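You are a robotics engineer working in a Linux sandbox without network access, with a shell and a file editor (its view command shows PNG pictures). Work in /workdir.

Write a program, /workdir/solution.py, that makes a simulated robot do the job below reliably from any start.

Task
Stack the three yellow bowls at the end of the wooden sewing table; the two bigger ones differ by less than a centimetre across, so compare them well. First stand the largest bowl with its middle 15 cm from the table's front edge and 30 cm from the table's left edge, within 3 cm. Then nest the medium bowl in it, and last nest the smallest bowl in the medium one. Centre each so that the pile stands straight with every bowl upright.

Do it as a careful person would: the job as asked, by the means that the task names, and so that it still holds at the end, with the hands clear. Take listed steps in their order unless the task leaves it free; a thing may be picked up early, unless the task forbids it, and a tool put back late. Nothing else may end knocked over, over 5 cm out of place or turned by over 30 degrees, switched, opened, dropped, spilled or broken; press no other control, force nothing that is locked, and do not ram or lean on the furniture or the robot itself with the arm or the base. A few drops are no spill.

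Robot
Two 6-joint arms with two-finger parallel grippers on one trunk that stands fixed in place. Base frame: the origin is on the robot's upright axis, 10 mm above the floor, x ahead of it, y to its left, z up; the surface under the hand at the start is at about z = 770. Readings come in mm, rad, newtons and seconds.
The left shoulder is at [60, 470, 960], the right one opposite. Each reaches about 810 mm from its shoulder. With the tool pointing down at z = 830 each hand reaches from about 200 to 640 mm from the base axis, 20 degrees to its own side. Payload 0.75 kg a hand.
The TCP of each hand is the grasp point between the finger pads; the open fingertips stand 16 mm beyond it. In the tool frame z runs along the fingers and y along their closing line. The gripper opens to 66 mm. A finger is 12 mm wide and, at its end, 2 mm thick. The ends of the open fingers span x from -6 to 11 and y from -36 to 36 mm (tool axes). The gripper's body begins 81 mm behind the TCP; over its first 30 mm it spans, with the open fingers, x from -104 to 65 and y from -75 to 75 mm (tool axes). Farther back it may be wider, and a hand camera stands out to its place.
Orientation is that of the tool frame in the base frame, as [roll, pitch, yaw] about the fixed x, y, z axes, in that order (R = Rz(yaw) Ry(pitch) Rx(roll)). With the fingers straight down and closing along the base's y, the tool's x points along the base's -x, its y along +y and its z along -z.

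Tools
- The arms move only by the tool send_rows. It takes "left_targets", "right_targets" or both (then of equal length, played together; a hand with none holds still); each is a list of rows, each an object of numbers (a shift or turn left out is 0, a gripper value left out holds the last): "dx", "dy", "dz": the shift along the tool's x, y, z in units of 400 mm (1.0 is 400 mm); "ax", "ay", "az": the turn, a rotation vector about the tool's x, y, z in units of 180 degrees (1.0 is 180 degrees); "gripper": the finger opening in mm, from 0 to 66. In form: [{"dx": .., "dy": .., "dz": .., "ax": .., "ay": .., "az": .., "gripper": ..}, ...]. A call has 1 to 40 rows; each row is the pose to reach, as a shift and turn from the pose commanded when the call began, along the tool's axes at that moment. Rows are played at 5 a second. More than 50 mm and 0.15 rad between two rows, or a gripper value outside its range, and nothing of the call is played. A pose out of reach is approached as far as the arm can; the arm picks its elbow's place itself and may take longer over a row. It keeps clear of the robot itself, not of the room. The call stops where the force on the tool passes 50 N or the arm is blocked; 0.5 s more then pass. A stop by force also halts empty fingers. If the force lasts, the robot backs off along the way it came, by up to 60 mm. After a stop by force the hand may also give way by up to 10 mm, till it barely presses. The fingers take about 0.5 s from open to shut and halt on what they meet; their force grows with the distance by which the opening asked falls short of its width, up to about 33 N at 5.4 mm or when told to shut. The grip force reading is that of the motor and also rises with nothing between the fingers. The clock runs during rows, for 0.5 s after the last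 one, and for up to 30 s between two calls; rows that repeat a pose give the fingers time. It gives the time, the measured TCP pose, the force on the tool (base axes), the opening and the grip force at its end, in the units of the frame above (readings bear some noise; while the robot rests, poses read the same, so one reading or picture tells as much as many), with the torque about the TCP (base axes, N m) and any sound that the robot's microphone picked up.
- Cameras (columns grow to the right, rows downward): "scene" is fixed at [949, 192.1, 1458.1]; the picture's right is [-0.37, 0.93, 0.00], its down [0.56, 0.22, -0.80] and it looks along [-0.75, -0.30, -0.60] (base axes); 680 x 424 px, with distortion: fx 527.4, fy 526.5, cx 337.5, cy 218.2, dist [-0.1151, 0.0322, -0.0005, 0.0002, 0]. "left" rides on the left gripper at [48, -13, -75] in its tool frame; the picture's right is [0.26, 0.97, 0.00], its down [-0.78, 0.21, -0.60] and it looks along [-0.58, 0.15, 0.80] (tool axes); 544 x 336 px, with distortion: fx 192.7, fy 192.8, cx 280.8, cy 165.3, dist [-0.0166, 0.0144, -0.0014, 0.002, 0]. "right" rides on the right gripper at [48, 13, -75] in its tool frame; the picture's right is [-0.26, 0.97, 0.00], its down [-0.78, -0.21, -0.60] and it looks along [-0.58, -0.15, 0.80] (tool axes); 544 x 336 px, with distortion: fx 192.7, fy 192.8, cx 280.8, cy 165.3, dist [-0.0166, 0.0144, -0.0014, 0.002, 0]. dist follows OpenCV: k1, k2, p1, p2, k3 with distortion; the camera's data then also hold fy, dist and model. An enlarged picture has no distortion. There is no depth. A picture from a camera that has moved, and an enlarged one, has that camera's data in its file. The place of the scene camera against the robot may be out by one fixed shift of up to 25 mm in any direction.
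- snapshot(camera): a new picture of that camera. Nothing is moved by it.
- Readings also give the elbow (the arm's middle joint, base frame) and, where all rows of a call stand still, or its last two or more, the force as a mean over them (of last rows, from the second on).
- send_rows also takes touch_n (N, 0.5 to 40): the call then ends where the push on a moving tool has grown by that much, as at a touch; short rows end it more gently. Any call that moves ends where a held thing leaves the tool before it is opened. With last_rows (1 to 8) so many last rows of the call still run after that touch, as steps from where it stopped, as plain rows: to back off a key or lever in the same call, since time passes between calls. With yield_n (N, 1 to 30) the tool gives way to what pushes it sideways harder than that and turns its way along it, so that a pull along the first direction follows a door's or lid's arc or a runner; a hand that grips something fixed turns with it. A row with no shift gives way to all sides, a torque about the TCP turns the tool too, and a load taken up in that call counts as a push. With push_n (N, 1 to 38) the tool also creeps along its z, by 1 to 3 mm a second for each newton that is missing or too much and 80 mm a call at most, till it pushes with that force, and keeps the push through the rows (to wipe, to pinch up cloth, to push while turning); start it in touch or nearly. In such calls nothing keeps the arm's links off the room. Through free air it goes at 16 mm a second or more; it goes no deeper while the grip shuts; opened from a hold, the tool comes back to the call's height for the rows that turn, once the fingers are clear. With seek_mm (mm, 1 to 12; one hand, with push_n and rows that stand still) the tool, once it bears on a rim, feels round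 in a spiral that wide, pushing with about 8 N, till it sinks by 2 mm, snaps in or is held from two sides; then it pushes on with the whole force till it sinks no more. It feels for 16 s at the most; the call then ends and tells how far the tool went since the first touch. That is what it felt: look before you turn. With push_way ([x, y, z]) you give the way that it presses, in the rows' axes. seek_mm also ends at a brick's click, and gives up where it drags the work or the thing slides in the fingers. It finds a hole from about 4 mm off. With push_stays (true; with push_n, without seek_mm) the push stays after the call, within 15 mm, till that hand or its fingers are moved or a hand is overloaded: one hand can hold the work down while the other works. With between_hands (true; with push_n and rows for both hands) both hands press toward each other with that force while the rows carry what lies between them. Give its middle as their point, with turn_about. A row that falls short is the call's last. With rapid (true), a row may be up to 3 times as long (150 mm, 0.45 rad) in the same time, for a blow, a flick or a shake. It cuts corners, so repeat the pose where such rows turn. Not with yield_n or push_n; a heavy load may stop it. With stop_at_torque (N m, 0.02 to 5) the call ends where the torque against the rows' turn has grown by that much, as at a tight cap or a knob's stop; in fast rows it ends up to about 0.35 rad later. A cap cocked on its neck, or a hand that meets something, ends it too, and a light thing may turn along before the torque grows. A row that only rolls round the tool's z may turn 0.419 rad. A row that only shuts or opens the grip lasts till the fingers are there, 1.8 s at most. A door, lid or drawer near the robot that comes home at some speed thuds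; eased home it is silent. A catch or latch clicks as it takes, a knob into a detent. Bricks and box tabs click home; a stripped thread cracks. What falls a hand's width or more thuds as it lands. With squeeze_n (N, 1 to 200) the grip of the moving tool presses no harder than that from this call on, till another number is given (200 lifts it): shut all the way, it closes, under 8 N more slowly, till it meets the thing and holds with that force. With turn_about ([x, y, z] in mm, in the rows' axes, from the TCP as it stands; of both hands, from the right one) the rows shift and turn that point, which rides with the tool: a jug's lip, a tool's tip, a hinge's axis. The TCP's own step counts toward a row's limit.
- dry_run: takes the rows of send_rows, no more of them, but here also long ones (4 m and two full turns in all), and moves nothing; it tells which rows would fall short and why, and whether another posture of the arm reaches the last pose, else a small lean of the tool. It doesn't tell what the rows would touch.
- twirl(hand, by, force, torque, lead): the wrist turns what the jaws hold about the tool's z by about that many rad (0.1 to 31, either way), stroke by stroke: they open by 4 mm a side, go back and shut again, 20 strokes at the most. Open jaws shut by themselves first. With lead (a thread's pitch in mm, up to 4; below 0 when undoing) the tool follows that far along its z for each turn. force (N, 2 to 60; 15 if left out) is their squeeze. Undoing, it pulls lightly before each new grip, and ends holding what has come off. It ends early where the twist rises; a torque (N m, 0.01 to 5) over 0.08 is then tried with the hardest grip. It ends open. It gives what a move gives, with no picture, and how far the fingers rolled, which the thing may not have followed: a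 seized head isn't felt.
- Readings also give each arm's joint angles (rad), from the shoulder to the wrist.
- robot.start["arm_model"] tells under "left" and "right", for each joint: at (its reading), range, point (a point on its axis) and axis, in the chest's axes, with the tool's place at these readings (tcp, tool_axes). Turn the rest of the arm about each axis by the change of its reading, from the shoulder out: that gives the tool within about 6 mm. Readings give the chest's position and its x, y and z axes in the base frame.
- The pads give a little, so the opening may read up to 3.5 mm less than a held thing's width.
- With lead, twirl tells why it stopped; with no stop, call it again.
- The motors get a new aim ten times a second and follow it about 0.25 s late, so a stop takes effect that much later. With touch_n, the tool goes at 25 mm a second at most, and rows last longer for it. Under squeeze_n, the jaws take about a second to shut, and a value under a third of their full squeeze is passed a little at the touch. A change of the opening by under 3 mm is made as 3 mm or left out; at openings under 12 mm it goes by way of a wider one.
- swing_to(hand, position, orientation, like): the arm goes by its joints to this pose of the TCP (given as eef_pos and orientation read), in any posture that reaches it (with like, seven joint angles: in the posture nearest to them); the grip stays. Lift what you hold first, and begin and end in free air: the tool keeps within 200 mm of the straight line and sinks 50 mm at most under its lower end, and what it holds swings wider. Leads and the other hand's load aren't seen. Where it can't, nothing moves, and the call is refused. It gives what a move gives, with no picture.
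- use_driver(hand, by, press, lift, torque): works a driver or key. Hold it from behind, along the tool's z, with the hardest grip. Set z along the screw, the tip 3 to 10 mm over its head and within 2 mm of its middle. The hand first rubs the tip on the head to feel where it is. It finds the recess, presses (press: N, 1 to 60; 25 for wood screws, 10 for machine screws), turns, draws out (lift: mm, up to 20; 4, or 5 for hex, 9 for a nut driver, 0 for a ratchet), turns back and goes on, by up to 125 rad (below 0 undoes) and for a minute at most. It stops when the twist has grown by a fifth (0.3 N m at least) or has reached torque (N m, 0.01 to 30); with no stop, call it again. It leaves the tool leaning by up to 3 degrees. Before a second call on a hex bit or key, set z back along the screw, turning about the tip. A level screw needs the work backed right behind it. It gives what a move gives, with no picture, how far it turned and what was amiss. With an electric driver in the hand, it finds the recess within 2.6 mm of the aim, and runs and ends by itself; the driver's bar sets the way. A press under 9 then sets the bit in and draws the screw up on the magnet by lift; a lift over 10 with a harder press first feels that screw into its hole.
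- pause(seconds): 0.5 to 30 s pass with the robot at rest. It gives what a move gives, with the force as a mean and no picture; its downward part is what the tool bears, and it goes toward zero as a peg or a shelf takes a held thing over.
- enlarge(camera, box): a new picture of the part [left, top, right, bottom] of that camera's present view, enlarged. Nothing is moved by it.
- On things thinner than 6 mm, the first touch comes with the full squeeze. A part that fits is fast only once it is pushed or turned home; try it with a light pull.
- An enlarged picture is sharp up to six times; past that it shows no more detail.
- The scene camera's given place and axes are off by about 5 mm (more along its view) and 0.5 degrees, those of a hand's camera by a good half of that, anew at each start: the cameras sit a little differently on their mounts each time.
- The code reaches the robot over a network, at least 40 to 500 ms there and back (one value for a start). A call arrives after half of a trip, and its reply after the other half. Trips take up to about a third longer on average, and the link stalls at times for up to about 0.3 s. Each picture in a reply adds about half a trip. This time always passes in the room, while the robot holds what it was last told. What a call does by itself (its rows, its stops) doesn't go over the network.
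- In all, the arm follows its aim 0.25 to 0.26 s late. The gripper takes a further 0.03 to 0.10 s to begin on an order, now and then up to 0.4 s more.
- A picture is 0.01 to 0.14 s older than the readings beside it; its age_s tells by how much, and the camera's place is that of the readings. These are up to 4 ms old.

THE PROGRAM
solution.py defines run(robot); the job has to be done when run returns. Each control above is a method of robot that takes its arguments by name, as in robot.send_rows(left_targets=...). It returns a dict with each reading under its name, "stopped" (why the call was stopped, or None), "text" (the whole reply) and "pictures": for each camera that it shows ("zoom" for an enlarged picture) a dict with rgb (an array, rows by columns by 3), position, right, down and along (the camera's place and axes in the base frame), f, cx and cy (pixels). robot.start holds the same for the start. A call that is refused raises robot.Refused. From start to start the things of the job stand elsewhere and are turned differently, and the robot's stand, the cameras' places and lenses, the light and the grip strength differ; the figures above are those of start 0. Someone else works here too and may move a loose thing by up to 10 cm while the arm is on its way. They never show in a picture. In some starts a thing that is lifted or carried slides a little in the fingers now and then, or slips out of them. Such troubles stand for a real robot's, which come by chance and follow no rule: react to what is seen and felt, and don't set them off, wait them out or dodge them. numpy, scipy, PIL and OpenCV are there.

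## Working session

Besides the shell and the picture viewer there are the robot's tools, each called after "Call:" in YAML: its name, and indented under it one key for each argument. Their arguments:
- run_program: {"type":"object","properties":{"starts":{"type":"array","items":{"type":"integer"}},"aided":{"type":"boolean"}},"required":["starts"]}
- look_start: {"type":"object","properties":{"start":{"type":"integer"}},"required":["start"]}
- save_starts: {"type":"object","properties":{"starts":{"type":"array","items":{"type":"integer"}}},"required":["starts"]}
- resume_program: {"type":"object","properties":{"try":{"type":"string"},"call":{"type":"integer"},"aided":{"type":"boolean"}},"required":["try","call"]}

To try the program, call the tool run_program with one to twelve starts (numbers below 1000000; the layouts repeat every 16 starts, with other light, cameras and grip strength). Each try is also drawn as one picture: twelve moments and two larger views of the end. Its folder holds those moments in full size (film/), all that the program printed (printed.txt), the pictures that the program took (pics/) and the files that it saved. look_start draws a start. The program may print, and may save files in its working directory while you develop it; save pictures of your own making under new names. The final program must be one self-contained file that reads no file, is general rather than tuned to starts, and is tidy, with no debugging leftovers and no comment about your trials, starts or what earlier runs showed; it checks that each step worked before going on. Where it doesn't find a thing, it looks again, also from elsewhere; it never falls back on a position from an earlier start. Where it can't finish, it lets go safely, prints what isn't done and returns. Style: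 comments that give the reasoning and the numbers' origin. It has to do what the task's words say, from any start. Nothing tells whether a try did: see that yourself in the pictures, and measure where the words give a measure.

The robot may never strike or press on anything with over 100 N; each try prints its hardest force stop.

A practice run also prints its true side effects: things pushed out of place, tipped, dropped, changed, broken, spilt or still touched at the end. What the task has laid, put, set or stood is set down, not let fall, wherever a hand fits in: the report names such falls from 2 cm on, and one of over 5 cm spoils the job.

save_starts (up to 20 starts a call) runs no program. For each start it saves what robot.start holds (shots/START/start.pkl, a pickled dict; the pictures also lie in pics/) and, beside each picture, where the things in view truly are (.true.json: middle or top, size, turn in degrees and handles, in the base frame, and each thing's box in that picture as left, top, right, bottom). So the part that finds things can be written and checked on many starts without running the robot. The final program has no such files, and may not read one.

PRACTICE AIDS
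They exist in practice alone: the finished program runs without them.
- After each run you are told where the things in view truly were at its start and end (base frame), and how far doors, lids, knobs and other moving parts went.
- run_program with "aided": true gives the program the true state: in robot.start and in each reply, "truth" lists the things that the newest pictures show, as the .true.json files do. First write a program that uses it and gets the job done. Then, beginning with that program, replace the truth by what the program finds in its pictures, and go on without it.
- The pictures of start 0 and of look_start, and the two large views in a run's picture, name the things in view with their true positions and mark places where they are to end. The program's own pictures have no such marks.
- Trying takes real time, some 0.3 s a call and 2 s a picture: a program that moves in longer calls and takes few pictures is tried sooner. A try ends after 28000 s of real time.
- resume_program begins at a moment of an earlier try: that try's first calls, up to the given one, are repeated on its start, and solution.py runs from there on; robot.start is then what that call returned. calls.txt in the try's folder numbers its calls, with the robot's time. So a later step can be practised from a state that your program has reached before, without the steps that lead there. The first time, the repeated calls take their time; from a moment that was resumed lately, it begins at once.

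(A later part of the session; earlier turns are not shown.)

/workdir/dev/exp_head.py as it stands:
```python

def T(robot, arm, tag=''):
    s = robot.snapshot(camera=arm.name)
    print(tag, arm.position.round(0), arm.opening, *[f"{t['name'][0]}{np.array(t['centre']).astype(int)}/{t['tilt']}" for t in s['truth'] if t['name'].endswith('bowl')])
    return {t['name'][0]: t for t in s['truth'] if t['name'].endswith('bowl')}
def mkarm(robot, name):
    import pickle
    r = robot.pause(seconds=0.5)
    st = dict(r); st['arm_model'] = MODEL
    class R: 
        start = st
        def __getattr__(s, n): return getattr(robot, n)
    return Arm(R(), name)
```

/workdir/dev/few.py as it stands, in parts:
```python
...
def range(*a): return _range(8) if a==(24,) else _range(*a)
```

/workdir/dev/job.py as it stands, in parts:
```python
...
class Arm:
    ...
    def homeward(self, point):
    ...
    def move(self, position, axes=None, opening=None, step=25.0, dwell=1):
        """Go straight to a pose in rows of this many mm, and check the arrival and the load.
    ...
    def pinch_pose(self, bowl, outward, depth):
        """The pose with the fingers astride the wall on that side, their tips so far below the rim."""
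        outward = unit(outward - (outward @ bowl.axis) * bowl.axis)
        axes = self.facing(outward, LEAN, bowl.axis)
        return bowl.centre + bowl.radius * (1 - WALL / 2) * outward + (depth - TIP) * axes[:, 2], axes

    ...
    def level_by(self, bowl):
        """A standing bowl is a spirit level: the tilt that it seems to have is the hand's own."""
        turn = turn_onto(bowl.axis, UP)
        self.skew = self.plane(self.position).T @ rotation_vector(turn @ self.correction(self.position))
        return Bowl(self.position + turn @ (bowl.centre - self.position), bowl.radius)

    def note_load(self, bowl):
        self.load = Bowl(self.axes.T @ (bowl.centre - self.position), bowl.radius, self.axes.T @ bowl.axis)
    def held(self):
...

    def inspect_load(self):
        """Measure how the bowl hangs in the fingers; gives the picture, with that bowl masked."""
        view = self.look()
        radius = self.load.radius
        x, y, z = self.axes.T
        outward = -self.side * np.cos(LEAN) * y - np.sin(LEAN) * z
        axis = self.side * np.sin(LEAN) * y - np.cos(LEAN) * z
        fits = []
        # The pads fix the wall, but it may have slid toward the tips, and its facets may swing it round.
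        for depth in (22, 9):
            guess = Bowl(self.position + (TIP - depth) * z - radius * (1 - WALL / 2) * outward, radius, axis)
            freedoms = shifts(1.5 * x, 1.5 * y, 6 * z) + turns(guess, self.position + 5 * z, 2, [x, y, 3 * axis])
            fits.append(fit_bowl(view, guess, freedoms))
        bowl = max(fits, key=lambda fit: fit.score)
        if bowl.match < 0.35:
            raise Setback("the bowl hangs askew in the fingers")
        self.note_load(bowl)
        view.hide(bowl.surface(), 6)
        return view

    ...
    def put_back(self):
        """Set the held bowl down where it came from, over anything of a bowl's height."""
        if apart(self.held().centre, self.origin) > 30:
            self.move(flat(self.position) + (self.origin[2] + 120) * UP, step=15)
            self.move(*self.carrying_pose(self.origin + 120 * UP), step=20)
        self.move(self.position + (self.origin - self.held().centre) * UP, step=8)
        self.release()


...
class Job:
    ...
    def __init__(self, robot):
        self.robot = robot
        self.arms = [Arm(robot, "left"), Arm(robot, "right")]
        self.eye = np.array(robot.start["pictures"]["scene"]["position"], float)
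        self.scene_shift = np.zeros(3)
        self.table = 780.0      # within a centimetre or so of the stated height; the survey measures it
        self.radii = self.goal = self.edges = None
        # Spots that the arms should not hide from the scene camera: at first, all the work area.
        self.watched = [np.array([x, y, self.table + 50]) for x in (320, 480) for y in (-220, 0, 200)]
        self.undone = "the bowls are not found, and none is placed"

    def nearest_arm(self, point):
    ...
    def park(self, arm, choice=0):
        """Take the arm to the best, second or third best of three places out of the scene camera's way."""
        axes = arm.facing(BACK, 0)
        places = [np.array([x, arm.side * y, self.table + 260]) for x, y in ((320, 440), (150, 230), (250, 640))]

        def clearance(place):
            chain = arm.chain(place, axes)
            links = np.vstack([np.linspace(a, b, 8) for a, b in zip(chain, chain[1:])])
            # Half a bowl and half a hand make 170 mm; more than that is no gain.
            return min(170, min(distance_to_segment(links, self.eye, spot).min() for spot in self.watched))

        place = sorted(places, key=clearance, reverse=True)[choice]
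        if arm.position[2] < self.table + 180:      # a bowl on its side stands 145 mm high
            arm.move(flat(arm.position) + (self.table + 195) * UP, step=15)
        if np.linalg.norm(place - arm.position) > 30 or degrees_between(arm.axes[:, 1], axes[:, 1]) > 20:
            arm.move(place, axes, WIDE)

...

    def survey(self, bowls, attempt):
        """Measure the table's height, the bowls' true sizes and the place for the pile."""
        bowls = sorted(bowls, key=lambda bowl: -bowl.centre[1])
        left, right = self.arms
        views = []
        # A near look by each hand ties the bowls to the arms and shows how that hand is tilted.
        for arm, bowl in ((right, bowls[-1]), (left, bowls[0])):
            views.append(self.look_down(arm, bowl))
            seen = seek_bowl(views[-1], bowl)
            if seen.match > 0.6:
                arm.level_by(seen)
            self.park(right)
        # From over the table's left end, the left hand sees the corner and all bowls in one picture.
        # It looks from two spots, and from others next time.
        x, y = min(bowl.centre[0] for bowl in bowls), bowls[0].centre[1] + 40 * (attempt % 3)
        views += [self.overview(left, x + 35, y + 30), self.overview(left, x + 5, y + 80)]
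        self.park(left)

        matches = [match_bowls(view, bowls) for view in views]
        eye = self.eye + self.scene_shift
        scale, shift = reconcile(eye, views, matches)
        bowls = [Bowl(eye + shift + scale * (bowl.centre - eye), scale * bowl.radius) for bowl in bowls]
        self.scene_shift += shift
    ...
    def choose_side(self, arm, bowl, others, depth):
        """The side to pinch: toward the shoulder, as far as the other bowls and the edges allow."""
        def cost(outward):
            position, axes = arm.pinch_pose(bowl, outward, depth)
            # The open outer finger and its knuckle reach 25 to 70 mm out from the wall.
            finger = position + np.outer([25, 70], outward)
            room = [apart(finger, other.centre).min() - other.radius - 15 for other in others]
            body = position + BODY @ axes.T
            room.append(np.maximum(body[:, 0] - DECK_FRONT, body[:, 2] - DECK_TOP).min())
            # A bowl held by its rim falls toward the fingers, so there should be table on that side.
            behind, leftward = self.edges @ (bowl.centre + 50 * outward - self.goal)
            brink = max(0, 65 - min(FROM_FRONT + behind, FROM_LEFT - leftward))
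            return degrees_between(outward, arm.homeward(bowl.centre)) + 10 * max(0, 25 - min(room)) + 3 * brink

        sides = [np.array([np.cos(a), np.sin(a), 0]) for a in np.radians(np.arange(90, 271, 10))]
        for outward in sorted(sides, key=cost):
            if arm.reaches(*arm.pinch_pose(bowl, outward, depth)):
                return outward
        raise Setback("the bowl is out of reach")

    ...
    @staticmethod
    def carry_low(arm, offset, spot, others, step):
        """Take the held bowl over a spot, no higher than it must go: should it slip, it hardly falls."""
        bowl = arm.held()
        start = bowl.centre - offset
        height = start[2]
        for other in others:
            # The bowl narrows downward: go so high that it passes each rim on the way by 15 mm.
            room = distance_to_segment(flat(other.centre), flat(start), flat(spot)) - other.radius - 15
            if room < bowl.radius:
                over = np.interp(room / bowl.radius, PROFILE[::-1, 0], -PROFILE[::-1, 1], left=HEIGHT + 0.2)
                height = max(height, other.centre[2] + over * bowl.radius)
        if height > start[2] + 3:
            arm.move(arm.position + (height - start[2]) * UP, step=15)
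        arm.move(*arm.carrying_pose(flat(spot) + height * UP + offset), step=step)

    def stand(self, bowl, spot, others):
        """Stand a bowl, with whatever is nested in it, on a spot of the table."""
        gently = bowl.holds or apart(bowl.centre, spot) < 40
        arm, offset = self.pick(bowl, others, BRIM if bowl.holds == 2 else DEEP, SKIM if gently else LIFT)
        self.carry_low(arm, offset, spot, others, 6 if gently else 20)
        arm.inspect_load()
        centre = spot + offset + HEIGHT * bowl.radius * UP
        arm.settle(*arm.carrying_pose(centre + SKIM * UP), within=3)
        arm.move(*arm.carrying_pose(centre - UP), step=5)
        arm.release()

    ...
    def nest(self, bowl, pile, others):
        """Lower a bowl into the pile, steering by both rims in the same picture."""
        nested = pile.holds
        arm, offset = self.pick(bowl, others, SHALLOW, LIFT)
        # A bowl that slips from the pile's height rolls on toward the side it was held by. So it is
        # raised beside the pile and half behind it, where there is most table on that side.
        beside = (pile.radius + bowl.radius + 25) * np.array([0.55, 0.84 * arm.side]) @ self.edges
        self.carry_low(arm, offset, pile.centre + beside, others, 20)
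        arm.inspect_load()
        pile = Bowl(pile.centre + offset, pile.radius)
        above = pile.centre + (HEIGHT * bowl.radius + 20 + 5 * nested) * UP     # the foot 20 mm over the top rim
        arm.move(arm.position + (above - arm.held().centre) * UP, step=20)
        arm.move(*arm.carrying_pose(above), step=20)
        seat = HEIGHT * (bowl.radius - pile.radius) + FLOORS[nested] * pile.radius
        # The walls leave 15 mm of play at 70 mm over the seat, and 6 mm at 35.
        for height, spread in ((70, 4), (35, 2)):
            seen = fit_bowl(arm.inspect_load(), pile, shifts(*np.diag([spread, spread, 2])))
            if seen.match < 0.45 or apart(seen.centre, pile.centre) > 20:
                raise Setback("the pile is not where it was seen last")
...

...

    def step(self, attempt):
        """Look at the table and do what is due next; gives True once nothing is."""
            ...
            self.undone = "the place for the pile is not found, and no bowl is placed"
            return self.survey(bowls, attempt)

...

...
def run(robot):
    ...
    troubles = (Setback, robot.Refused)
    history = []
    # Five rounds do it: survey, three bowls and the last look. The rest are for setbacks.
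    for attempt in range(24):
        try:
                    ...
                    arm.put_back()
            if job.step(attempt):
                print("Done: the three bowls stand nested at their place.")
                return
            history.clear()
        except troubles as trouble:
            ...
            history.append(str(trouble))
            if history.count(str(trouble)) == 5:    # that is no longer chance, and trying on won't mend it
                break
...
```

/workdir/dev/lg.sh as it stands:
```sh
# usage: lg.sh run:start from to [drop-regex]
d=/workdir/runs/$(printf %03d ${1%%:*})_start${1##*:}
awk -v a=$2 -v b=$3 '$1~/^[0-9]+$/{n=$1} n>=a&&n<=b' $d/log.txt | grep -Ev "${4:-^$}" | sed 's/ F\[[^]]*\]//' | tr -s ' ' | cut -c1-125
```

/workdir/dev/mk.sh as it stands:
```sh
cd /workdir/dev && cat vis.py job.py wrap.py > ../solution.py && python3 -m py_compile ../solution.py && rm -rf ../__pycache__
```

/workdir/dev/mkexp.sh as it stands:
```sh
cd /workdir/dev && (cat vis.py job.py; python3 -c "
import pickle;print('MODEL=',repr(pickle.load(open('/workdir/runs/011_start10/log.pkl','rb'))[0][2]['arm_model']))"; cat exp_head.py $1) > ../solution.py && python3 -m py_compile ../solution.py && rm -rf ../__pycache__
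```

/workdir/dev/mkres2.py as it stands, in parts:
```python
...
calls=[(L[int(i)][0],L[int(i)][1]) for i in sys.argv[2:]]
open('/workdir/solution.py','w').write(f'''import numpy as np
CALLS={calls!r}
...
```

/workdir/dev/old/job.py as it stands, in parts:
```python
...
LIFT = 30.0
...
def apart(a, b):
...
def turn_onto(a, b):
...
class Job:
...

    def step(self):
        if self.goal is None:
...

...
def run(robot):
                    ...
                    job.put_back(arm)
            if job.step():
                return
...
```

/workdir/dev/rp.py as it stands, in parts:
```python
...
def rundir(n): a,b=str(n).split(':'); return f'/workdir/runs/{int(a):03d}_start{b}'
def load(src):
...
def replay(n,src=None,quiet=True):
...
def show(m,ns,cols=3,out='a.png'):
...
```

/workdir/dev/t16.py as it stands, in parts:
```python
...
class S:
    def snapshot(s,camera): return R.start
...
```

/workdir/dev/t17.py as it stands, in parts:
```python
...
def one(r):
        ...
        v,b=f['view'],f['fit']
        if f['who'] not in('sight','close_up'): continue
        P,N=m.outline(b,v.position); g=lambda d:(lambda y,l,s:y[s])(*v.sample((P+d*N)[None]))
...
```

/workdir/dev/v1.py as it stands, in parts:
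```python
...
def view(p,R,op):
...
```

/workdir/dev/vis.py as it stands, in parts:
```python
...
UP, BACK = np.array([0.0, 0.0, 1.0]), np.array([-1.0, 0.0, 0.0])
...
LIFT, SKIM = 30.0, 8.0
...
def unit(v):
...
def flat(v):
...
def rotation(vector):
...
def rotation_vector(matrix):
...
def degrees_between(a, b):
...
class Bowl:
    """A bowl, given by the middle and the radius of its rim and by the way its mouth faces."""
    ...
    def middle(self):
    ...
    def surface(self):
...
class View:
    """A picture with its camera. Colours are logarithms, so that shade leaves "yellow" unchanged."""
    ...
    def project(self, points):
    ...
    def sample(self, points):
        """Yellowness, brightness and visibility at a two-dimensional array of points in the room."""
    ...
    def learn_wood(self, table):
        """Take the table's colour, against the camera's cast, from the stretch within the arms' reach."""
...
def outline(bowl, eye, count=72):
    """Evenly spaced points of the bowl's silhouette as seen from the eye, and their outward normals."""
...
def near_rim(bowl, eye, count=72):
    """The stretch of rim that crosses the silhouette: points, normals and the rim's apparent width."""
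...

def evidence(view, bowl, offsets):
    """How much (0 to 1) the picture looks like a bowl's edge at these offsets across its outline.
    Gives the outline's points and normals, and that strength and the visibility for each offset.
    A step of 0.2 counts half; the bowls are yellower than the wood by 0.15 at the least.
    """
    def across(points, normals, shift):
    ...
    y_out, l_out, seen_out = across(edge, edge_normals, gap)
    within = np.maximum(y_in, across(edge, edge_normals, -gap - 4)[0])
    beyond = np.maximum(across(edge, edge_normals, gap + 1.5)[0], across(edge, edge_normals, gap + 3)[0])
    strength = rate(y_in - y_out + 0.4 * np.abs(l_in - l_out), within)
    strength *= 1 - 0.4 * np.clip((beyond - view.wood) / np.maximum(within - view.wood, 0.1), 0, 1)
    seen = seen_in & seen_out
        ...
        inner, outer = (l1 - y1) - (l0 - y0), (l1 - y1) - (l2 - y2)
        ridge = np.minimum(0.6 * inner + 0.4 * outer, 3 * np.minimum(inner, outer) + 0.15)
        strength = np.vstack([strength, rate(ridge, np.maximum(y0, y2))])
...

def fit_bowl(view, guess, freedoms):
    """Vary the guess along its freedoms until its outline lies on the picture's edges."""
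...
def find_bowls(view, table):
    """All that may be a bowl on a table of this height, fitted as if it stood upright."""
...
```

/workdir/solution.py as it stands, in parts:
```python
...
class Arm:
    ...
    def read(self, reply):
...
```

```bash
cd /workdir/dev && cat > t18.py <<'E'
import pickle,os
from vis import *
from multiprocessing import Pool
def one(s):
    st=pickle.load(open(f'/workdir/shots/{s}/start.pkl','rb')); v=View(st['pictures']['scene']); v.learn_wood(780); B=find_bowls(v,780); o=[]
    for b in B:
        P,N=outline(b,v.position); g=lambda d:(lambda y,l,s:y[s])(*v.sample((P+d*N)[None])); o.append([np.median(g(7)),np.percentile(g(-7),20),np.median(g(-7))])
    o=np.mean(o,0) if B else np.zeros(3)
    return round(float(o[2]-o[0]),2),s,round(float(v.wood),2),len(B),round(float(min([b.match for b in B]+[1])),2)
with Pool(2) as P: r=sorted(P.map(one,[int(x) for x in os.listdir('/workdir/shots')]))
print(r[:14],np.percentile([x[0] for x in r],[10,25,50,75,100]),[x for x in r[14:] if x[3]!=3 or x[4]<.8])
E
python3 t18.py
```

```text
[(0.27, 21, 0.57, 3, 0.76), (0.28, 30, 0.31, 4, 0.31), (0.28, 92, 0.31, 3, 0.83), (0.3, 11, 0.36, 3, 0.89), (0.3, 83, 0.47, 3, 0.81), (0.31, 4, 0.32, 3, 0.87), (0.31, 67, 0.44, 3, 0.82), (0.32, 34, 0.41, 3, 0.83), (0.32, 40, 0.35, 3, 0.72), (0.32, 73, 0.28, 3, 0.81), (0.32, 82, 0.43, 3, 0.79), (0.33, 5, 0.28, 3, 0.86), (0.33, 47, 0.3, 3, 0.84), (0.34, 32, 0.37, 4, 0.32)] [0.32   0.3875 0.49   0.5925 0.92  ] [(0.34, 77, 0.41, 4, 0.32), (0.35, 56, 0.41, 3, 0.75), (0.36, 66, 0.48, 3, 0.77), (0.37, 33, 0.33, 4, 0.33), (0.37, 54, 0.42, 3, 0.77), (0.38, 35, 0.34, 4, 0.35), (0.4, 71, 0.35, 4, 0.44), (0.41, 0, 0.36, 3, 0.78), (0.41, 10, 0.3, 4, 0.33), (0.41, 29, 0.33, 3, 0.79), (0.44, 18, 0.31, 3, 0.78), (0.44, 93, 0.49, 3, 0.77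), (0.45, 14, 0.29, 3, 0.78), (0.45, 17, 0.51, 3, 0.69), (0.46, 72, 0.18, 3, 0.77), (0.46, 86, 0.54, 4, 0.31), (0.48, 85, 0.29, 4, 0.33), (0.49, 44, 0.31, 3, 0.74), (0.51, 12, 0.5, 4, 0.46), (0.51, 15, 0.28, 3, 0.77), (0.53, 16, 0.44, 3, 0.69), (0.59, 90, 0.33, 4, 0.37), (0.65, 76, 0.43, 3, 0.79), (0.77, 25, 0.34, 3, 0.74), (0.88, 61, 0.46, 3, 0.78), (0.88, 94, 0.28, 4, 0.36)]
```

Call:
save_starts:
  starts: [500,501,502,503,504,505,506,507,508,509,510,511,512,513,514,515,516,517,518,519]

```text
shots/500: start.pkl, pics/000_scene.true.json, pics/000_right.true.json, pics/000_left.true.json
shots/501: start.pkl, pics/000_scene.true.json, pics/000_right.true.json, pics/000_left.true.json
shots/502: start.pkl, pics/000_scene.true.json, pics/000_right.true.json, pics/000_left.true.json
shots/503: start.pkl, pics/000_scene.true.json, pics/000_right.true.json, pics/000_left.true.json
shots/504: start.pkl, pics/000_scene.true.json, pics/000_right.true.json, pics/000_left.true.json
shots/505: start.pkl, pics/000_scene.true.json, pics/000_right.true.json, pics/000_left.true.json
shots/506: start.pkl, pics/000_scene.true.json, pics/000_right.true.json, pics/000_left.true.json
shots/507: start.pkl, pics/000_scene.true.json, pics/000_right.true.json, pics/000_left.true.json
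shots/508: start.pkl, pics/000_scene.true.json, pics/000_right.true.json, pics/000_left.true.json
shots/509: start.pkl, pics/000_scene.true.json, pics/000_right.true.json, pics/000_left.true.json
shots/510: start.pkl, pics/000_scene.true.json, pics/000_right.true.json, pics/000_left.true.json
shots/511: start.pkl, pics/000_scene.true.json, pics/000_right.true.json, pics/000_left.true.json
shots/512: start.pkl, pics/000_scene.true.json, pics/000_right.true.json, pics/000_left.true.json
shots/513: start.pkl, pics/000_scene.true.json, pics/000_right.true.json, pics/000_left.true.json
shots/514: start.pkl, pics/000_scene.true.json, pics/000_right.true.json, pics/000_left.true.json
shots/515: start.pkl, pics/000_scene.true.json, pics/000_right.true.json, pics/000_left.true.json
shots/516: start.pkl, pics/000_scene.true.json, pics/000_right.true.json, pics/000_left.true.json
shots/517: start.pkl, pics/000_scene.true.json, pics/000_right.true.json, pics/000_left.true.json
shots/518: start.pkl, pics/000_scene.true.json, pics/000_right.true.json, pics/000_left.true.json
shots/519: start.pkl, pics/000_scene.true.json, pics/000_right.true.json, pics/000_left.true.json
```

```bash
cd /workdir/dev && cat > ds3.py <<'E'
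# data set of hand and zoom fits, for trying changes to the edge evidence
from rp import *
from multiprocessing import Pool
import os
def one(r):
    m=replay(r); out=[]; last=None
    B=lambda b:(b.centre,b.radius,b.axis,b.match,b.score,b.seen)
    for f in m.FITS:
        v=f['view']
        if f['who'] not in('sight','inspect_load','nest','close_up') or (f['who']=='close_up' and f['n']>50): continue
        out.append(dict(r=r,n=f['n'],who=f['who'],rgb=v.rgb,vis=v.maps[...,2]>.5,pic=dict(position=f['pos'],right=f['axes'][0],down=f['axes'][1],along=f['axes'][2],f=v.focal[0],fy=v.focal[1],cx=v.middle[0],cy=v.middle[1],dist=v.distortion),wood=v.wood,guess=B(f['guess']),fit=B(f['fit']),fr=f['freedoms']))
    pickle.dump(out,open(f'ds/{r}.pkl','wb'))
os.makedirs('ds',exist_ok=True)
with Pool(2) as P: P.map(one,sys.argv[1:])
E
python3 ds3.py 19:{16..25} 17:28 17:46 17:68 15:73
cat > t19.py <<'E'
import pickle,glob,sys,importlib,numpy as np,cv2
from multiprocessing import Pool
np.set_printoptions(precision=2,suppress=True,linewidth=200)
m=importlib.import_module(sys.argv[1])
def mk(d,low):
    rgb=d['rgb']; v=m.View(dict(d['pic'],rgb=rgb),d['wood']); b=m.Bowl(*d['fit'][:3])
    if low:
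        k=np.zeros(rgb.shape[:2],np.uint8); cv2.fillConvexPoly(k,cv2.convexHull(np.int32(np.clip(v.project(b.surface()),-1e4,1e4))),1)
        y=v.maps[...,0]-d['wood']; c=np.median(y[(k>0)&d['vis']]); k=cv2.GaussianBlur(np.float32(cv2.dilate(k,np.ones((9,9)))),(0,0),1.5)
        rgb=np.float32(rgb); rgb[...,2]=(rgb[...,2]+12)*np.exp(k*np.maximum(y,0)*max(0,1-.2/c))-12
        v=m.View(dict(d['pic'],rgb=rgb),d['wood']+.06)
    v.maps[...,2]=d['vis']; return v,b
def one(f):
    o=[]
    for d in pickle.load(open(f,'rb')):
        for low in (0,1):
            real=d['r']=='19:21'; gone=d['fit'][3]<.35 and not real
            if low and (real or gone): continue
            v,b=mk(d,low); x=m.fit_bowl(v,m.Bowl(*d['guess'][:3]),d['fr'])
            o.append((d['who'][:5]+(' 21' if real else ' gone' if gone else ' low' if low else ''),np.linalg.norm(x.centre-b.centre),m.degrees_between(x.axis,b.axis),x.match))
    return o
if __name__=='__main__':
    with Pool(2) as P: o=sum(P.map(one,sorted(glob.glob('ds/*.pkl'))),[])
    for k in sorted({x[0] for x in o}):
        a=np.array([x[1:] for x in o if x[0]==k]); print(f'{k:11}',len(a),'d',np.percentile(a[:,0],[50,90,100]).round(1),'deg',np.percentile(a[:,1],[90,100]).round(1),'m',np.percentile(a[:,2],[0,10,50,100]))
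E
time python3 t19.py vis
```

```text
close       120 d [0. 0. 0.] deg [0. 0.] m [0.84 0.92 0.99 1.  ]
close 21    12 d [0. 0. 0.] deg [0. 0.] m [0.88 0.9  0.91 0.98]
close gone  1 d [0. 0. 0.] deg [0. 0.] m [0.34 0.34 0.34 0.34]
close low   120 d [0.8 1.6 5. ] deg [0. 0.] m [0.57 0.65 0.78 0.93]
inspe       258 d [ 7.2 13.7 21.5] deg [2.9 4.9] m [0.   0.   0.37 1.  ]
inspe low   258 d [ 7.2 14.  21.9] deg [2.9 4.9] m [0.  0.  0.3 1. ]
nest        52 d [0. 0. 0.] deg [0. 0.] m [0.89 0.93 0.97 1.  ]
nest low    52 d [0.4 0.9 1.4] deg [0. 0.] m [0.9  0.94 0.96 1.  ]
sight       82 d [0. 0. 0.] deg [0. 0.] m [0.72 0.89 0.95 1.  ]
sight 21    6 d [0. 0. 0.] deg [0. 0.] m [0.32 0.35 0.42 0.67]
sight gone  5 d [0. 0. 0.] deg [0. 0.] m [0.09 0.11 0.17 0.28]
sight low   82 d [2.2 3.9 5.5] deg [3.2 4.5] m [0.34 0.47 0.7  0.89]
numpy/_core/fromnumeric.py:3860: RuntimeWarning: Mean of empty slice.
  return _methods._mean(a, axis=axis, dtype=dtype,
numpy/_core/_methods.py:144: RuntimeWarning: invalid value encountered in divide
  ret = ret.dtype.type(ret / rcount)
numpy/_core/fromnumeric.py:3860: RuntimeWarning: Mean of empty slice.
  return _methods._mean(a, axis=axis, dtype=dtype,
numpy/_core/_methods.py:144: RuntimeWarning: invalid value encountered in divide
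  ret = ret.dtype.type(ret / rcount)

real	0m16.104s
user	0m26.422s
sys	0m1.442s
```

```bash
cd /workdir/dev && python3 - <<'E'
s=open('ds3.py').read()
s=s.replace("m=replay(r); out","open(f'/tmp/s{r}.py','w').write(open(rundir(r)+'/solution.py').read().replace('FITS.append(dict(','FITS.append(dict(vis=view.maps[...,2]>.5,')); m=replay(r,f'/tmp/s{r}.py'); out").replace("vis=v.maps[...,2]>.5,pic","vis=f['vis'],pic")
open('ds3.py','w').write(s)
s=open('vis.py').read()
def rep(a,b):
    global s
    assert a in s, a
    s=s.replace(a,b)
rep(s[s.index('def evidence('):s.index('def fit_bowl(')],'''import os
PP=eval(os.environ.get('PP','{}')); g=PP.get
def evidence(view, bowl, offsets):
    def across(points, normals, shift):
        return view.sample(points[:, None] + (offsets + shift[:, None])[..., None] * normals[:, None])

    def pixel(points):
        return np.linalg.norm(points - view.position, axis=1) / view.focal[0]

    def usual(*shifts):
        yellow, _, seen = view.sample(edge + np.multiply.outer(shifts, edge_normals))
        return np.median(np.append(yellow[seen], view.wood))

    def rate(step, yellow):
        return np.maximum(step, 0) / (np.abs(step) + g('h',.45) * contrast) * np.clip(g('f',.0) + (yellow - wood) / (g('g',.35) * contrast), 0, 1)

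    edge, edge_normals = outline(bowl, view.position)
    wood = np.clip(usual(10, 20), view.wood - 0.12, view.wood)
    contrast = np.clip(usual(-10, -20) - wood, g('lo',.2), 0.45)
    gap = np.maximum(1.5 * pixel(edge), 0.8)
    y_in, l_in, seen_in = across(edge, edge_normals, -gap)
    y_out, l_out, seen_out = across(edge, edge_normals, gap)
    deeper = [across(edge, edge_normals, -gap - d)[0] for d in (4, 7, 10)]
    within = np.maximum(y_in, deeper[0])
    beyond = np.maximum(across(edge, edge_normals, gap + 1.5)[0], across(edge, edge_normals, gap + 3)[0])
    strength = rate(y_in - y_out + g('l',0.4) * np.abs(l_in - l_out), within)
    strength *= 1 - 0.4 * np.clip((beyond - wood) / np.maximum(within - wood, 0.1), 0, 1)
    if g('t'):
        rough = gaussian_filter1d(np.abs(deeper[0] - 2 * deeper[1] + deeper[2]), 1, axis=0, mode='wrap')
        strength /= 1 + (rough / (g('t') * contrast)) ** 2
    seen = seen_in & seen_out

    # The near rim is a pale line between the outside and the inside of the bowl.
    rim, rim_normals, width = near_rim(bowl, view.position)
    if len(rim):
        gap = np.maximum(2.0 * pixel(rim), width)
        (y0, l0, s0), (y1, l1, _), (y2, l2, s2) = (across(rim, rim_normals, k * gap) for k in (-1, 0, 1))
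        inner, outer = (l1 - y1) - (l0 - y0), (l1 - y1) - (l2 - y2)
        ridge = np.minimum(0.6 * inner + 0.4 * outer, 3 * np.minimum(inner, outer) + contrast / 3)
        strength = np.vstack([strength, rate(ridge, np.maximum(y0, y2))])
        seen = np.vstack([seen, s0 & s2])
    return np.vstack([edge, rim]), np.vstack([edge_normals, rim_normals]), strength * seen, seen


''')
open('vis2.py','w').write(s)
E
python3 ds3.py 19:{16..25} 17:28 17:46 17:68 15:73; python3 t19.py vis 2>/dev/null | grep insp; for p in "{}" "dict(f=.25,g=.45,t=.6)"; do echo $p; PP=$p python3 t19.py vis2 2>/dev/null; done
```

```text
inspe       258 d [0. 0. 0.] deg [0. 0.] m [0.46 0.62 0.82 1.  ]
inspe low   258 d [ 2.1  7.3 21.4] deg [2.6 6.2] m [0.19 0.35 0.57 0.96]
{}
close       120 d [0.  0.1 0.2] deg [0. 0.] m [0.84 0.93 0.99 1.  ]
close 21    12 d [0.1 0.2 0.2] deg [0. 0.] m [0.89 0.9  0.94 0.99]
close gone  1 d [0.7 0.7 0.7] deg [0. 0.] m [0.34 0.34 0.34 0.34]
close low   120 d [0.2 0.6 2.6] deg [0. 0.] m [0.84 0.95 0.99 1.  ]
inspe       258 d [ 0.1  0.4 18.8] deg [0.2 4.2] m [0.47 0.63 0.84 1.  ]
inspe low   258 d [ 0.8  5.  16.9] deg [1.6 4.6] m [0.46 0.64 0.86 1.  ]
nest        52 d [0.1 0.2 0.5] deg [0. 0.] m [0.9  0.94 1.   1.  ]
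nest low    52 d [0.2 0.7 1.2] deg [0. 0.] m [0.9  0.94 1.   1.  ]
sight       82 d [0.1 0.3 0.7] deg [0.3 0.5] m [0.8  0.89 0.95 1.  ]
sight 21    6 d [11.2 25.  25.5] deg [8.1 8.9] m [0.59 0.6  0.71 0.86]
sight gone  5 d [ 4.6 23.1 31.3] deg [4.5 6.6] m [0.13 0.15 0.22 0.26]
sight low   82 d [0.6 1.7 5.8] deg [1.2 2. ] m [0.85 0.89 0.97 1.  ]
dict(f=.25,g=.45,t=.6)
close       120 d [0.2 0.8 1.9] deg [0. 0.] m [0.79 0.86 0.94 1.  ]
close 21    12 d [0.1 0.3 0.4] deg [0. 0.] m [0.84 0.85 0.87 0.92]
close gone  1 d [0.7 0.7 0.7] deg [0. 0.] m [0.33 0.33 0.33 0.33]
close low   120 d [0.3 0.7 2. ] deg [0. 0.] m [0.8  0.89 0.97 1.  ]
inspe       258 d [ 0.4  1.1 19. ] deg [0.5 4. ] m [0.38 0.6  0.76 1.  ]
inspe low   258 d [ 0.9  4.8 19.1] deg [1.5 4.2] m [0.4  0.64 0.78 1.  ]
nest        52 d [0.3 0.5 1.1] deg [0. 0.] m [0.88 0.94 1.   1.  ]
nest low    52 d [0.3 0.8 1.6] deg [0. 0.] m [0.89 0.93 1.   1.  ]
sight       82 d [0.4 1.  2.2] deg [0.6 1.6] m [0.75 0.81 0.89 1.  ]
sight 21    6 d [12.7 24.8 25.4] deg [ 8.2 10.2] m [0.57 0.59 0.64 0.87]
sight gone  5 d [ 8.3 31.2 31.8] deg [7.1 7.4] m [0.11 0.15 0.21 0.37]
sight low   82 d [0.6 1.9 3.8] deg [1.1 2. ] m [0.73 0.85 0.92 1.  ]
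```

```bash
cd /workdir/dev && python3 - <<'E'
s=open('vis.py').read()
def rep(a,b):
    global s
    assert a in s, a
    s=s.replace(a,b)
rep('''    A step of 0.2 counts half; the bowls are yellower than the wood by 0.15 at the least.
''','')
rep('''    def rate(step, yellow):
        return np.maximum(step, 0) / (np.abs(step) + 0.2) * np.clip((yellow - view.wood) / 0.15, 0, 1)

    # The silhouette is where the yellow ends; an edge with more yellow beyond it counts less.
    edge, edge_normals = outline(bowl, view.position)
''','''    def usual_yellow(*distances):
        yellow, _, seen = view.sample(edge + np.multiply.outer(distances, edge_normals))
        return np.median(np.append(yellow[seen], view.wood))

    def rate(step, yellow):
        return np.maximum(step, 0) / (np.abs(step) + 0.45 * contrast) * np.clip(3 * (yellow - wood) / contrast, 0, 1)

    # Bowl and wood may be much alike, so steps are rated against their contrast at this very place.
    # The limits keep the grey floor from passing for wood, and the wood's grain for an edge.
    edge, edge_normals = outline(bowl, view.position)
    wood = np.clip(usual_yellow(10, 20), view.wood - 0.12, view.wood)
    contrast = np.clip(usual_yellow(-10, -20) - wood, 0.2, 0.45)

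    # The silhouette is where the yellow ends; an edge with more yellow beyond it counts less.
''')
rep("np.clip((beyond - view.wood) / np.maximum(within - view.wood, 0.1), 0, 1)","np.clip((beyond - wood) / np.maximum(within - wood, 0.1), 0, 1)")
rep("3 * np.minimum(inner, outer) + 0.15)","3 * np.minimum(inner, outer) + contrast / 3)")
open('vis.py','w').write(s)
s=open('job.py').read()
rep('''        if arm.position[2] < self.table + 180:      # a bowl on its side stands 145 mm high
            arm.move(flat(arm.position) + (self.table + 195) * UP, step=15)
''','''        # First up, over a bowl on its side (145 mm), and a little homeward, for a stretched arm's sake.
        rise = self.table + 195 - arm.position[2]
        if rise > 15:
            arm.move(arm.position + rise * (UP + 0.3 * arm.homeward(arm.position)), step=15)
''')
open('job.py','w').write(s)
E
sh mk.sh; python3 - <<'E'
import os; os.chdir('/workdir/dev')
from rp import *
m=replay('19:21','/workdir/solution.py')
for f in m.FITS:
    if f['n'] in(24,26,28): print(f['n'],f['fit'].centre,np.degrees(f['fit'].axis[:2]),round(f['fit'].match,2),round(f['fit'].score,2),f['view'].wood)
show(m,[24,26,28])
E
sh lg.sh 19:17 28 42 'close_up' | cut -c1-120
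```

```text
24 [ 478.7 -144.9  878.4] [ 2.4 -1.3] 0.88 0.46 0.56966054
24 [ 478.9 -145.   878.8] [ 2.7 -1.1] 0.87 0.45 0.56966054
24 [546.5 -13.7 909.2] [ 0.6 -5. ] 0.41 0.24 0.56966054
24 [ 479.  -144.8  878.5] [ 3.  -1.5] 0.86 0.45 0.56966054
24 [ 479.  -145.   878.6] [ 3.1 -1.2] 0.85 0.46 0.56966054
24 [556.7 -10.1 917.1] [-0.6 -6.5] 0.44 0.3 0.56966054
26 [ 484.8 -149.9  883.6] [-2.4 -3.1] 0.79 0.42 0.56966054
28 [ 486.4 -152.3  873.8] [2.5 2.6] 0.83 0.48 0.56966054
 28 fit sight [ 507. -137.1 878.6] R72.0 tilt [1. 0.4] d [-2.6 1.6 -3.3] m0.86 s0.76 l err [2.3 0.6 4.9]
 29 t46 r pick<stand n5 at [ 464 -188 871] err [-1.2 1.2 -0.6] w3.4 
 30 t48 r pick<stand n5 at [ 463 -190 892] err [-0.9 -1.9 -9.1] w3.4 
 TRUE l [ 504 -146 841] tilt 13 foot 798 R 72.0
 31 fit inspect_load [ 511.3 -139.8 885.7] R72.0 tilt [2.2 4.7] d [ 3.9 -3. -11. ] m0.64 s0.49 l err [5.7 2.8 3.1]
 31 fit inspect_load [ 515.2 -141.1 880.1] R72.0 tilt [1.5 2.3] d [ 5.9 -6.6 -3.9] m0.67 s0.51 l err [10.1 3.2 -2.6]
 depth 7
Setback: the bowl has slid toward the fingertips.
 32 t50 r put_back<run n2 at [ 464 -190 898] err [0.4 0.2 6. ] w4.6 
 TRUE l [ 507 -143 846] tilt 8 foot 802 R 72.0
 34 t53 r release<release n5 at [ 464 -190 898] err [0.2 0.1 0.3] w16.0 
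 35 t55 r release<release n8 at [ 461 -191 947] err [ 1. 3.1 -0.6] w15.5 
 36 t57 r park<take_stock n4 at [ 461 -192 982] err [-0.5 -0.9 1.3] w15.5 
 37 t61 r park<take_stock n13 at [ 319 -441 1048] err [-1.4 -1. 2.1] w65.9 
 TRUE l [ 503 -148 832] tilt 0 foot 788 R 72.0
 stock [([505, -147], 71.9, 0, False), ([386, 242], 69.0, 0, False), ([341, -163], 55.4, 0, False)]
```

View /workdir/dev/a.png

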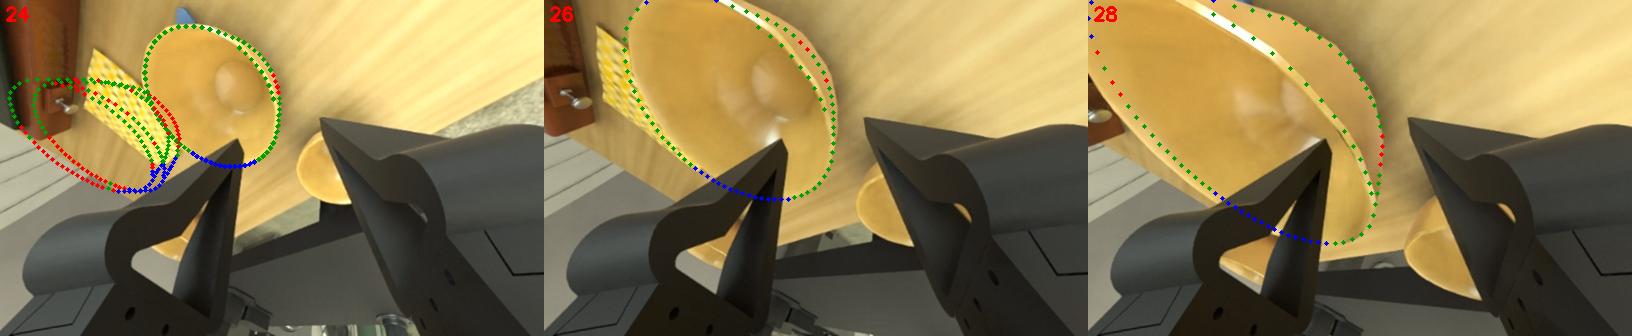

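```bash
cd /workdir/dev && python3 - <<'E'
s=open('vis.py').read()
def rep(a,b):
    global s
    assert a in s, a
    s=s.replace(a,b)
rep('''        return view.sample(points[:, None] + (offsets + shift[:, None])[..., None] * normals[:, None])
''','''        # A yellow counts only if it lasts for 8 mm along the edge; that of checked cloth doesn't.
        spots = points[:, None] + (offsets + shift[:, None])[..., None] * normals[:, None]
        along = np.cross(normals, unit(points - view.position))[:, None]
        yellow, light, seen = zip(*(view.sample(spots + mm * along) for mm in (0, -4, -2, 2, 4)))
        return np.min(yellow, 0), np.mean(light, 0), seen[0]
''')
open('vis2.py','w').write(s)
E
time python3 t19.py vis2 2>/dev/null; cat vis2.py job.py wrap.py > /tmp/v2.py;  python3 - <<'E'
import os; os.chdir('/workdir/dev')
from rp import *
m=replay('19:21','/tmp/v2.py')
for f in m.FITS:
    if f['n'] in(24,26,28): print(f['n'],f['fit'].centre,np.degrees(f['fit'].axis[:2]),round(f['fit'].match,2),round(f['fit'].score,2))
E
```

```text
close       120 d [0.3 0.6 1. ] deg [0. 0.] m [0.82 0.9  0.98 1.  ]
close 21    12 d [0.4 0.5 0.6] deg [0. 0.] m [0.87 0.89 0.95 0.98]
close gone  1 d [0.9 0.9 0.9] deg [0. 0.] m [0.37 0.37 0.37 0.37]
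close low   120 d [0.4 0.9 2.7] deg [0. 0.] m [0.83 0.93 0.98 1.  ]
inspe       258 d [ 0.7  4.  16.7] deg [1.  3.2] m [0.4  0.59 0.85 1.  ]
inspe low   258 d [ 0.9  5.1 16.8] deg [1.9 4.6] m [0.28 0.64 0.86 1.  ]
nest        52 d [0.5 1.4 6.3] deg [0. 0.] m [0.7  0.84 0.96 1.  ]
nest low    52 d [0.5 1.4 6.4] deg [0. 0.] m [0.7  0.89 0.95 1.  ]
sight       82 d [0.7 2.  8.2] deg [0.9 1.5] m [0.77 0.86 0.95 1.  ]
sight 21    6 d [ 9.9 25.4 26.6] deg [7.4 9.4] m [0.59 0.59 0.68 0.86]
sight gone  5 d [16.7 31.3 34.5] deg [7.4 7.9] m [0.17 0.17 0.21 0.37]
sight low   82 d [0.7 2.4 5.7] deg [1.  2.4] m [0.77 0.87 0.97 1.  ]
24 [ 479.3 -145.   878.2] [ 2.5 -1.7] 0.83 0.45
24 [ 479.4 -145.   878.1] [ 2.8 -1.6] 0.82 0.46
24 [542.8 -72.1 853.2] [0.  5.2] 0.33 0.16
24 [ 479.4 -145.1  878.2] [ 3.1 -1.8] 0.86 0.46
24 [ 479.6 -145.   878.3] [ 3.4 -1.9] 0.88 0.46
24 [542.3 -70.3 852.3] [-0.7  6. ] 0.33 0.19
26 [ 486.2 -150.5  877.9] [-0.7  0.2] 0.68 0.41
28 [ 486.3 -152.4  877. ] [0.3 0.5] 0.78 0.5
real	0m39.658s
user	1m9.187s
sys	0m1.343s
```

```bash
cd /workdir/dev && sed -i "s/fr=f\['freedoms'\])/fr=f['freedoms'],T=f['T'])/" ds3.py && python3 ds3.py 19:{16..25} 17:28 17:46 17:68 15:73 && cat > t20.py <<'E'
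from t19 import *
def one(f):
    D=[d for d in pickle.load(open(f,'rb')) if d['who']!='close_up' and d['fit'][3]>.35 and d['r']!='19:21']; o=[]
    for low in (0,1):
        best={}
        for d in D:
            v,b=mk(d,low); x=m.fit_bowl(v,m.Bowl(*d['guess'][:3]),d['fr']); k=d['n'],d['who']
            mid=x.middle; t=min(d['T'].values(),key=lambda t:np.linalg.norm(mid-t['centre'])+15*abs((t['size'][0]+t['size'][1])/4-x.radius))
            if d['who']=='nest': t=d['T']['large bowl']
            if k not in best or best[k][0]<x.score: best[k]=(x.score,mid-t['centre'],round(x.radius))
        grp={n:r for (n,w),(_,_,r) in best.items() if w!='nest'}
        for (n,w),(_,e,_) in best.items():
            e0=np.median([x[1] for k,x in best.items() if grp[k[0]]==grp[n]],0); o.append((w[:5]+' low'*low,np.linalg.norm((e-e0)[:2]),abs(e-e0)[2]))
            if w=='nest': r=e-best[n,'inspect_load'][1]; o.append(('rel'+' low'*low,np.linalg.norm(r[:2]),abs(r[2])))
    return o
with Pool(2) as P: o=sum(P.map(one,sorted(glob.glob('ds/*.pkl'))),[])
for k in sorted({x[0] for x in o}):
    a=np.array([x[1:] for x in o if x[0]==k]); print(f'{k:10}',len(a),'xy',np.percentile(a[:,0],[50,90,100]).round(1),'z',np.percentile(a[:,1],[50,90,100]).round(1))
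E
sed 's/for mm in (0, -4, -2, 2, 4)/for mm in (0, -2.5, 2.5)/' vis2.py > vis3.py; for v in vis vis2 vis3; do python3 t20.py $v 2>/dev/null > /tmp/$v.txt; done; paste /tmp/vis.txt <(cut -c15- /tmp/vis2.txt) <(cut -c15- /tmp/vis3.txt)
```

```text
inspe      129 xy [1.9 4.7 7.7] z [1.4 4.  9.8]	 xy [2.  5.  9.9] z [1.5 4.4 8.8]	 xy [ 2.1  5.  10.9] z [1.4 4.8 9.8]
inspe low  129 xy [2.1 5.1 8.8] z [ 1.5  3.9 10.4]	 xy [ 2.1  5.5 11.3] z [ 1.5  3.7 16.7]	 xy [ 2.2  5.3 10.3] z [ 1.6  4.1 11.7]
nest       52 xy [3.6 5.8 7.9] z [0.4 1.2 1.8]	xy [3.1 5.8 8.5] z [0.3 1.7 2.4]	xy [3.2 6.1 8.6] z [0.2 1.5 2.5]
nest low   52 xy [3.4 5.9 8.8] z [0.4 1.1 2.1]	xy [3.  5.9 7.6] z [0.4 1.4 2.1]	xy [3.2 5.6 8.8] z [0.4 1.  2.1]
rel        52 xy [4.8 7.8 9.5] z [2.  4.2 6.5]	xy [4.4 8.1 8.8] z [1.9 4.5 8.3]	xy [4.7 7.8 8.8] z [1.9 4.5 7.1]
rel low    52 xy [ 4.9  8.4 10.5] z [1.8 3.9 6.4]	xy [4.5 7.7 9.8] z [2.1 4.1 6.1]	xy [4.7 7.4 9.2] z [1.8 4.3 7. ]
sight      82 xy [2.5 4.4 6.6] z [0.5 1.7 5. ]	xy [2.1 4.6 7.9] z [0.7 2.6 9.3]	xy [2.4 4.7 7.8] z [0.7 3.1 4.9]
sight low  82 xy [2.2 4.1 6.7] z [0.6 1.8 3. ]	xy [2.3 4.9 8.2] z [0.8 2.5 5.7]	xy [2.4 4.7 8.2] z [ 0.6  3.  10.2]
```

```bash
cd /workdir/dev && python3 - <<'E'
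s=open('vis.py').read()
def rep(a,b):
    global s
    assert a in s, a
    s=s.replace(a,b)
rep('''    def rate(step, yellow):''','''    def plain_yellow(*shifts):
        """The yellow that lasts for 8 mm along the edge, as that of checked cloth doesn't."""
        along = np.cross(edge_normals, unit(edge - view.position))
        return np.max([np.min([across(edge + mm * along, edge_normals, shift)[0] for mm in (-4, -1.5, 1.5, 4)], 0)
                       for shift in shifts], 0)

    def rate(step, yellow):''')
rep('''    within = np.maximum(y_in, across(edge, edge_normals, -gap - 4)[0])
    beyond = np.maximum(across(edge, edge_normals, gap + 1.5)[0], across(edge, edge_normals, gap + 3)[0])
''','''    within, beyond = plain_yellow(-gap, -gap - 4), plain_yellow(gap + 1.5, gap + 3)
''')
open('vis2.py','w').write(s)
s=open('t20.py').read()
rep("round(x.radius))","round(x.radius),v.axes)"); rep("(_,_,r)","(_,_,r,_)"); rep("(_,e,_)","(_,e,R,A)")
rep("abs(r[2])))\n","abs(r[2]))); a=m.unit(m.flat(A[0])); sd=-np.sign(A[2][1]+A[1][1]); o.append((f'r{int(sd)}{R<62}'+' low'*low,r@a*sd,r@np.cross(a,m.UP)))\n")
rep("[50,90,100]","[10,50,90] if k[1] in '1-' else [50,90,100]")
open('t20.py','w').write(s)
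E
python3 t20.py vis2 2>/dev/null; python3 t19.py vis2 2>/dev/null | grep -v close; cat vis2.py job.py wrap.py > /tmp/v2.py;  python3 - <<'E'
import os; os.chdir('/workdir/dev')
from rp import *
m=replay('19:21','/tmp/v2.py')
for f in m.FITS:
    if f['n'] in(26,28): print(f['n'],f['fit'].centre,np.degrees(f['fit'].axis[:2]),round(f['fit'].match,2),round(f['fit'].score,2))
E
```

```text
inspe      129 xy [1.9 4.5 8. ] z [1.4 3.9 9.8]
inspe low  129 xy [2.2 5.  9.4] z [ 1.4  3.6 11.4]
nest       52 xy [3.5 5.8 8.2] z [0.4 1.1 1.9]
nest low   52 xy [3.4 5.7 8.1] z [0.4 1.4 2. ]
r-1False   26 xy [0.4 2.9 6.3] z [1.5 3.8 4.9]
r-1False low 26 xy [0.3 2.3 5.9] z [1.7 3.7 4.6]
r1False    26 xy [-2.1  2.6  5. ] z [-6.6 -2.4 -0.3]
r1False low 26 xy [-0.6  3.   5.4] z [-7.8 -3.2 -1. ]
rel        52 xy [4.9 7.9 9.6] z [1.7 4.  8.4]
rel low    52 xy [ 4.9  8.7 10.6] z [2.1 3.8 8.3]
sight      82 xy [2.4 4.5 6.7] z [0.5 1.6 5.1]
sight low  82 xy [2.3 4.4 7. ] z [0.6 1.8 2.8]
inspe       258 d [0.2 0.8 7.6] deg [0.4 2.1] m [0.44 0.63 0.86 1.  ]
inspe low   258 d [ 0.8  4.6 17.2] deg [1.6 4.2] m [0.45 0.67 0.87 1.  ]
nest        52 d [0.2 0.4 0.8] deg [0. 0.] m [0.83 0.93 1.   1.  ]
nest low    52 d [0.3 0.7 1.5] deg [0. 0.] m [0.83 0.91 0.98 1.  ]
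sight       82 d [0.2 0.4 2.6] deg [0.3 1.7] m [0.81 0.9  0.95 1.  ]
sight 21    6 d [12.2 29.9 35.9] deg [ 9.7 10.1] m [0.49 0.57 0.72 0.94]
sight gone  5 d [ 7.9 17.1 21.5] deg [3.2 3.9] m [0.13 0.15 0.23 0.36]
sight low   82 d [0.6 1.4 5.4] deg [1.  1.8] m [0.75 0.89 0.97 1.  ]
26 [ 485.5 -147.9  882.7] [-2.3 -4.2] 0.73 0.39
28 [ 486.8 -152.2  872.6] [2.  3.6] 0.82 0.46
```

```bash
cd /workdir/dev && python3 - <<'E'
s=open('job.py').read()
def rep(a,b):
    global s
    assert a in s, a
    s=s.replace(a,b)
rep('''        """A standing bowl is a spirit level: the tilt that it seems to have is the hand's own."""
        turn = turn_onto(bowl.axis, UP)
''','''        """A standing bowl is a spirit level: the tilt that it seems to have is the hand's own.

        One look is good to about 2 degrees only, so it counts little more than those before it.
        """
        turn = rotation(0.6 * rotation_vector(turn_onto(bowl.axis, UP)))
''')
rep("self.move(self.position + (self.origin - self.held().centre) * UP, step=8)","self.move(self.position + (self.origin[2] - self.held().centre[2] - 3) * UP, step=8)")
rep('''        self.undone = "the bowls are not found, and none is placed"
''','''        self.setbacks = []      # since the last step that went through
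        self.undone = "the bowls are not found, and none is placed"

    @property
    def variation(self):
        """0, 1 or -1: a step that keeps failing is tried from one side and then from the other."""
        return (0, 0, 1, -1)[len(self.setbacks) % 4]
''')
rep("def survey(self, bowls, attempt):","def survey(self, bowls):")
rep("        # It looks from two spots, and from others next time.\n","")
rep("+ 40 * (attempt % 3)","+ 40 * self.variation")
rep("return degrees_between(outward, arm.homeward(bowl.centre)) + 10","return degrees_between(outward, liked) + 10")
rep("        sides = [np.array([np.cos(a)","        liked = rotation(0.5 * self.variation * UP) @ arm.homeward(bowl.centre)\n        sides = [np.array([np.cos(a)")
rep("def step(self, attempt):","def step(self):"); rep("self.survey(bowls, attempt)","self.survey(bowls)"); rep("job.step(attempt)","job.step()"); rep("for attempt in range(24)","for _ in range(24)")
rep("    history = []\n",""); s=s.replace("history.","job.setbacks.")
rep("    # that is no longer chance, and trying on won't mend it","     # no longer chance; trying on won't mend it")
open('job.py','w').write(s)
E
sh lg.sh 17:28 60 104 'close_up|inspect_load|fit|park|pick|release|depth' | grep -E "nest<step|carry|TRUE" | cut -c1-80
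```

```text
 TRUE m [372 -20 903] tilt 0 foot 860 R 69.75
 TRUE l [369 -24 830] tilt 0 foot 786 R 73.5
 TRUE m [371 -23 851] tilt 3 foot 808 R 69.75
 TRUE m [369 -24 837] tilt 0 foot 794 R 69.75
 TRUE s [ 278 -245 819] tilt 0 foot 786 R 56.25
 TRUE s [ 278 -242 848] tilt 2 foot 815 R 56.25
 93 t141 r carry_low<nest n13 at [ 410 -189 873] err [-0.2 -2.4 -4. ] w3.4 
 TRUE s [ 454 -158 837] tilt 4 foot 804 R 56.25
 95 t143 r nest<step n6 at [ 410 -189 962] err [-0.6 0.3 -3.5] w3.4 
 96 t146 r nest<step n9 at [335 -67 968] err [ 0.9 -0.6 3.1] w3.4 
 TRUE s [366 -23 934] tilt 4 foot 901 R 56.25
 TRUE s [371 -15 902] tilt 4 foot 869 R 56.25
 TRUE l [370 -22 830] tilt 0 foot 786 R 73.5
 TRUE m [370 -22 837] tilt 1 foot 794 R 69.75
 TRUE s [373 -17 846] tilt 7 foot 813 R 56.25
```

```bash
cd /workdir/dev && python3 - <<'E'
s=open('job.py').read()
def rep(a,b):
    global s
    assert a in s, a
    s=s.replace(a,b)
rep("def carry_low(arm, offset, spot, others, step):","def carry_low(arm, offset, spot, others, lift):")
rep('''        bowl = arm.held()
        start = bowl.centre - offset
        height = start[2]
''','''        radius, start = arm.load.radius, arm.origin - offset + lift * UP
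        height = start[2]
''')
a=s.index("            if room < bowl.radius:"); b=s.index("        if height > start[2] + 3:")
s=s[:a]+s[a:b].replace("bowl.radius","radius")+s[b:]
rep("height * UP + offset), step=step)","height * UP + offset), step=20 if lift == LIFT else 6)")
rep('''        gently = bowl.holds or apart(bowl.centre, spot) < 40
''','''        lift = SKIM if bowl.holds or apart(bowl.centre, spot) < 40 else LIFT
''')
rep("SKIM if gently else LIFT)","lift)"); rep("6 if gently else 20)","lift)"); rep("beside, others, 20)","beside, others, LIFT)")
open('job.py','w').write(s)
E
grep "nest<step" ../runs/017_start28/log.txt | cut -c1-50
cat > x2.py <<'E'
def run(robot):
    arm = mkarm(robot, HAND); T(robot, arm)
    if BACKOFF: arm.move(arm.position + BACKOFF * unit([0.55, 0.84 * arm.side, 0]))
    T(robot, arm)
    robot.send_rows(**{HAND + '_targets': [dict(gripper=8)] * 5}); T(robot, arm)
    arm.move(arm.position + 30 * UP, opening=66); T(robot, arm)
    arm.move(np.array([320, 440 * arm.side, 1040.])); robot.snapshot(camera='scene'); robot.enlarge(camera='scene', box=[240, 225, 420, 337])
E
(echo "HAND='right'; BACKOFF=25"; cat x2.py) > x3.py; sh mkexp.sh x3.py
```

```text
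 58 t85 l nest<step n5 at [411 166 975] err [ 0.6 
 59 t88 l nest<step n9 at [338  38 980] err [3.  1
 95 t143 r nest<step n6 at [ 410 -189  962] err [-
 96 t146 r nest<step n9 at [335 -67 968] err [ 0.9
```

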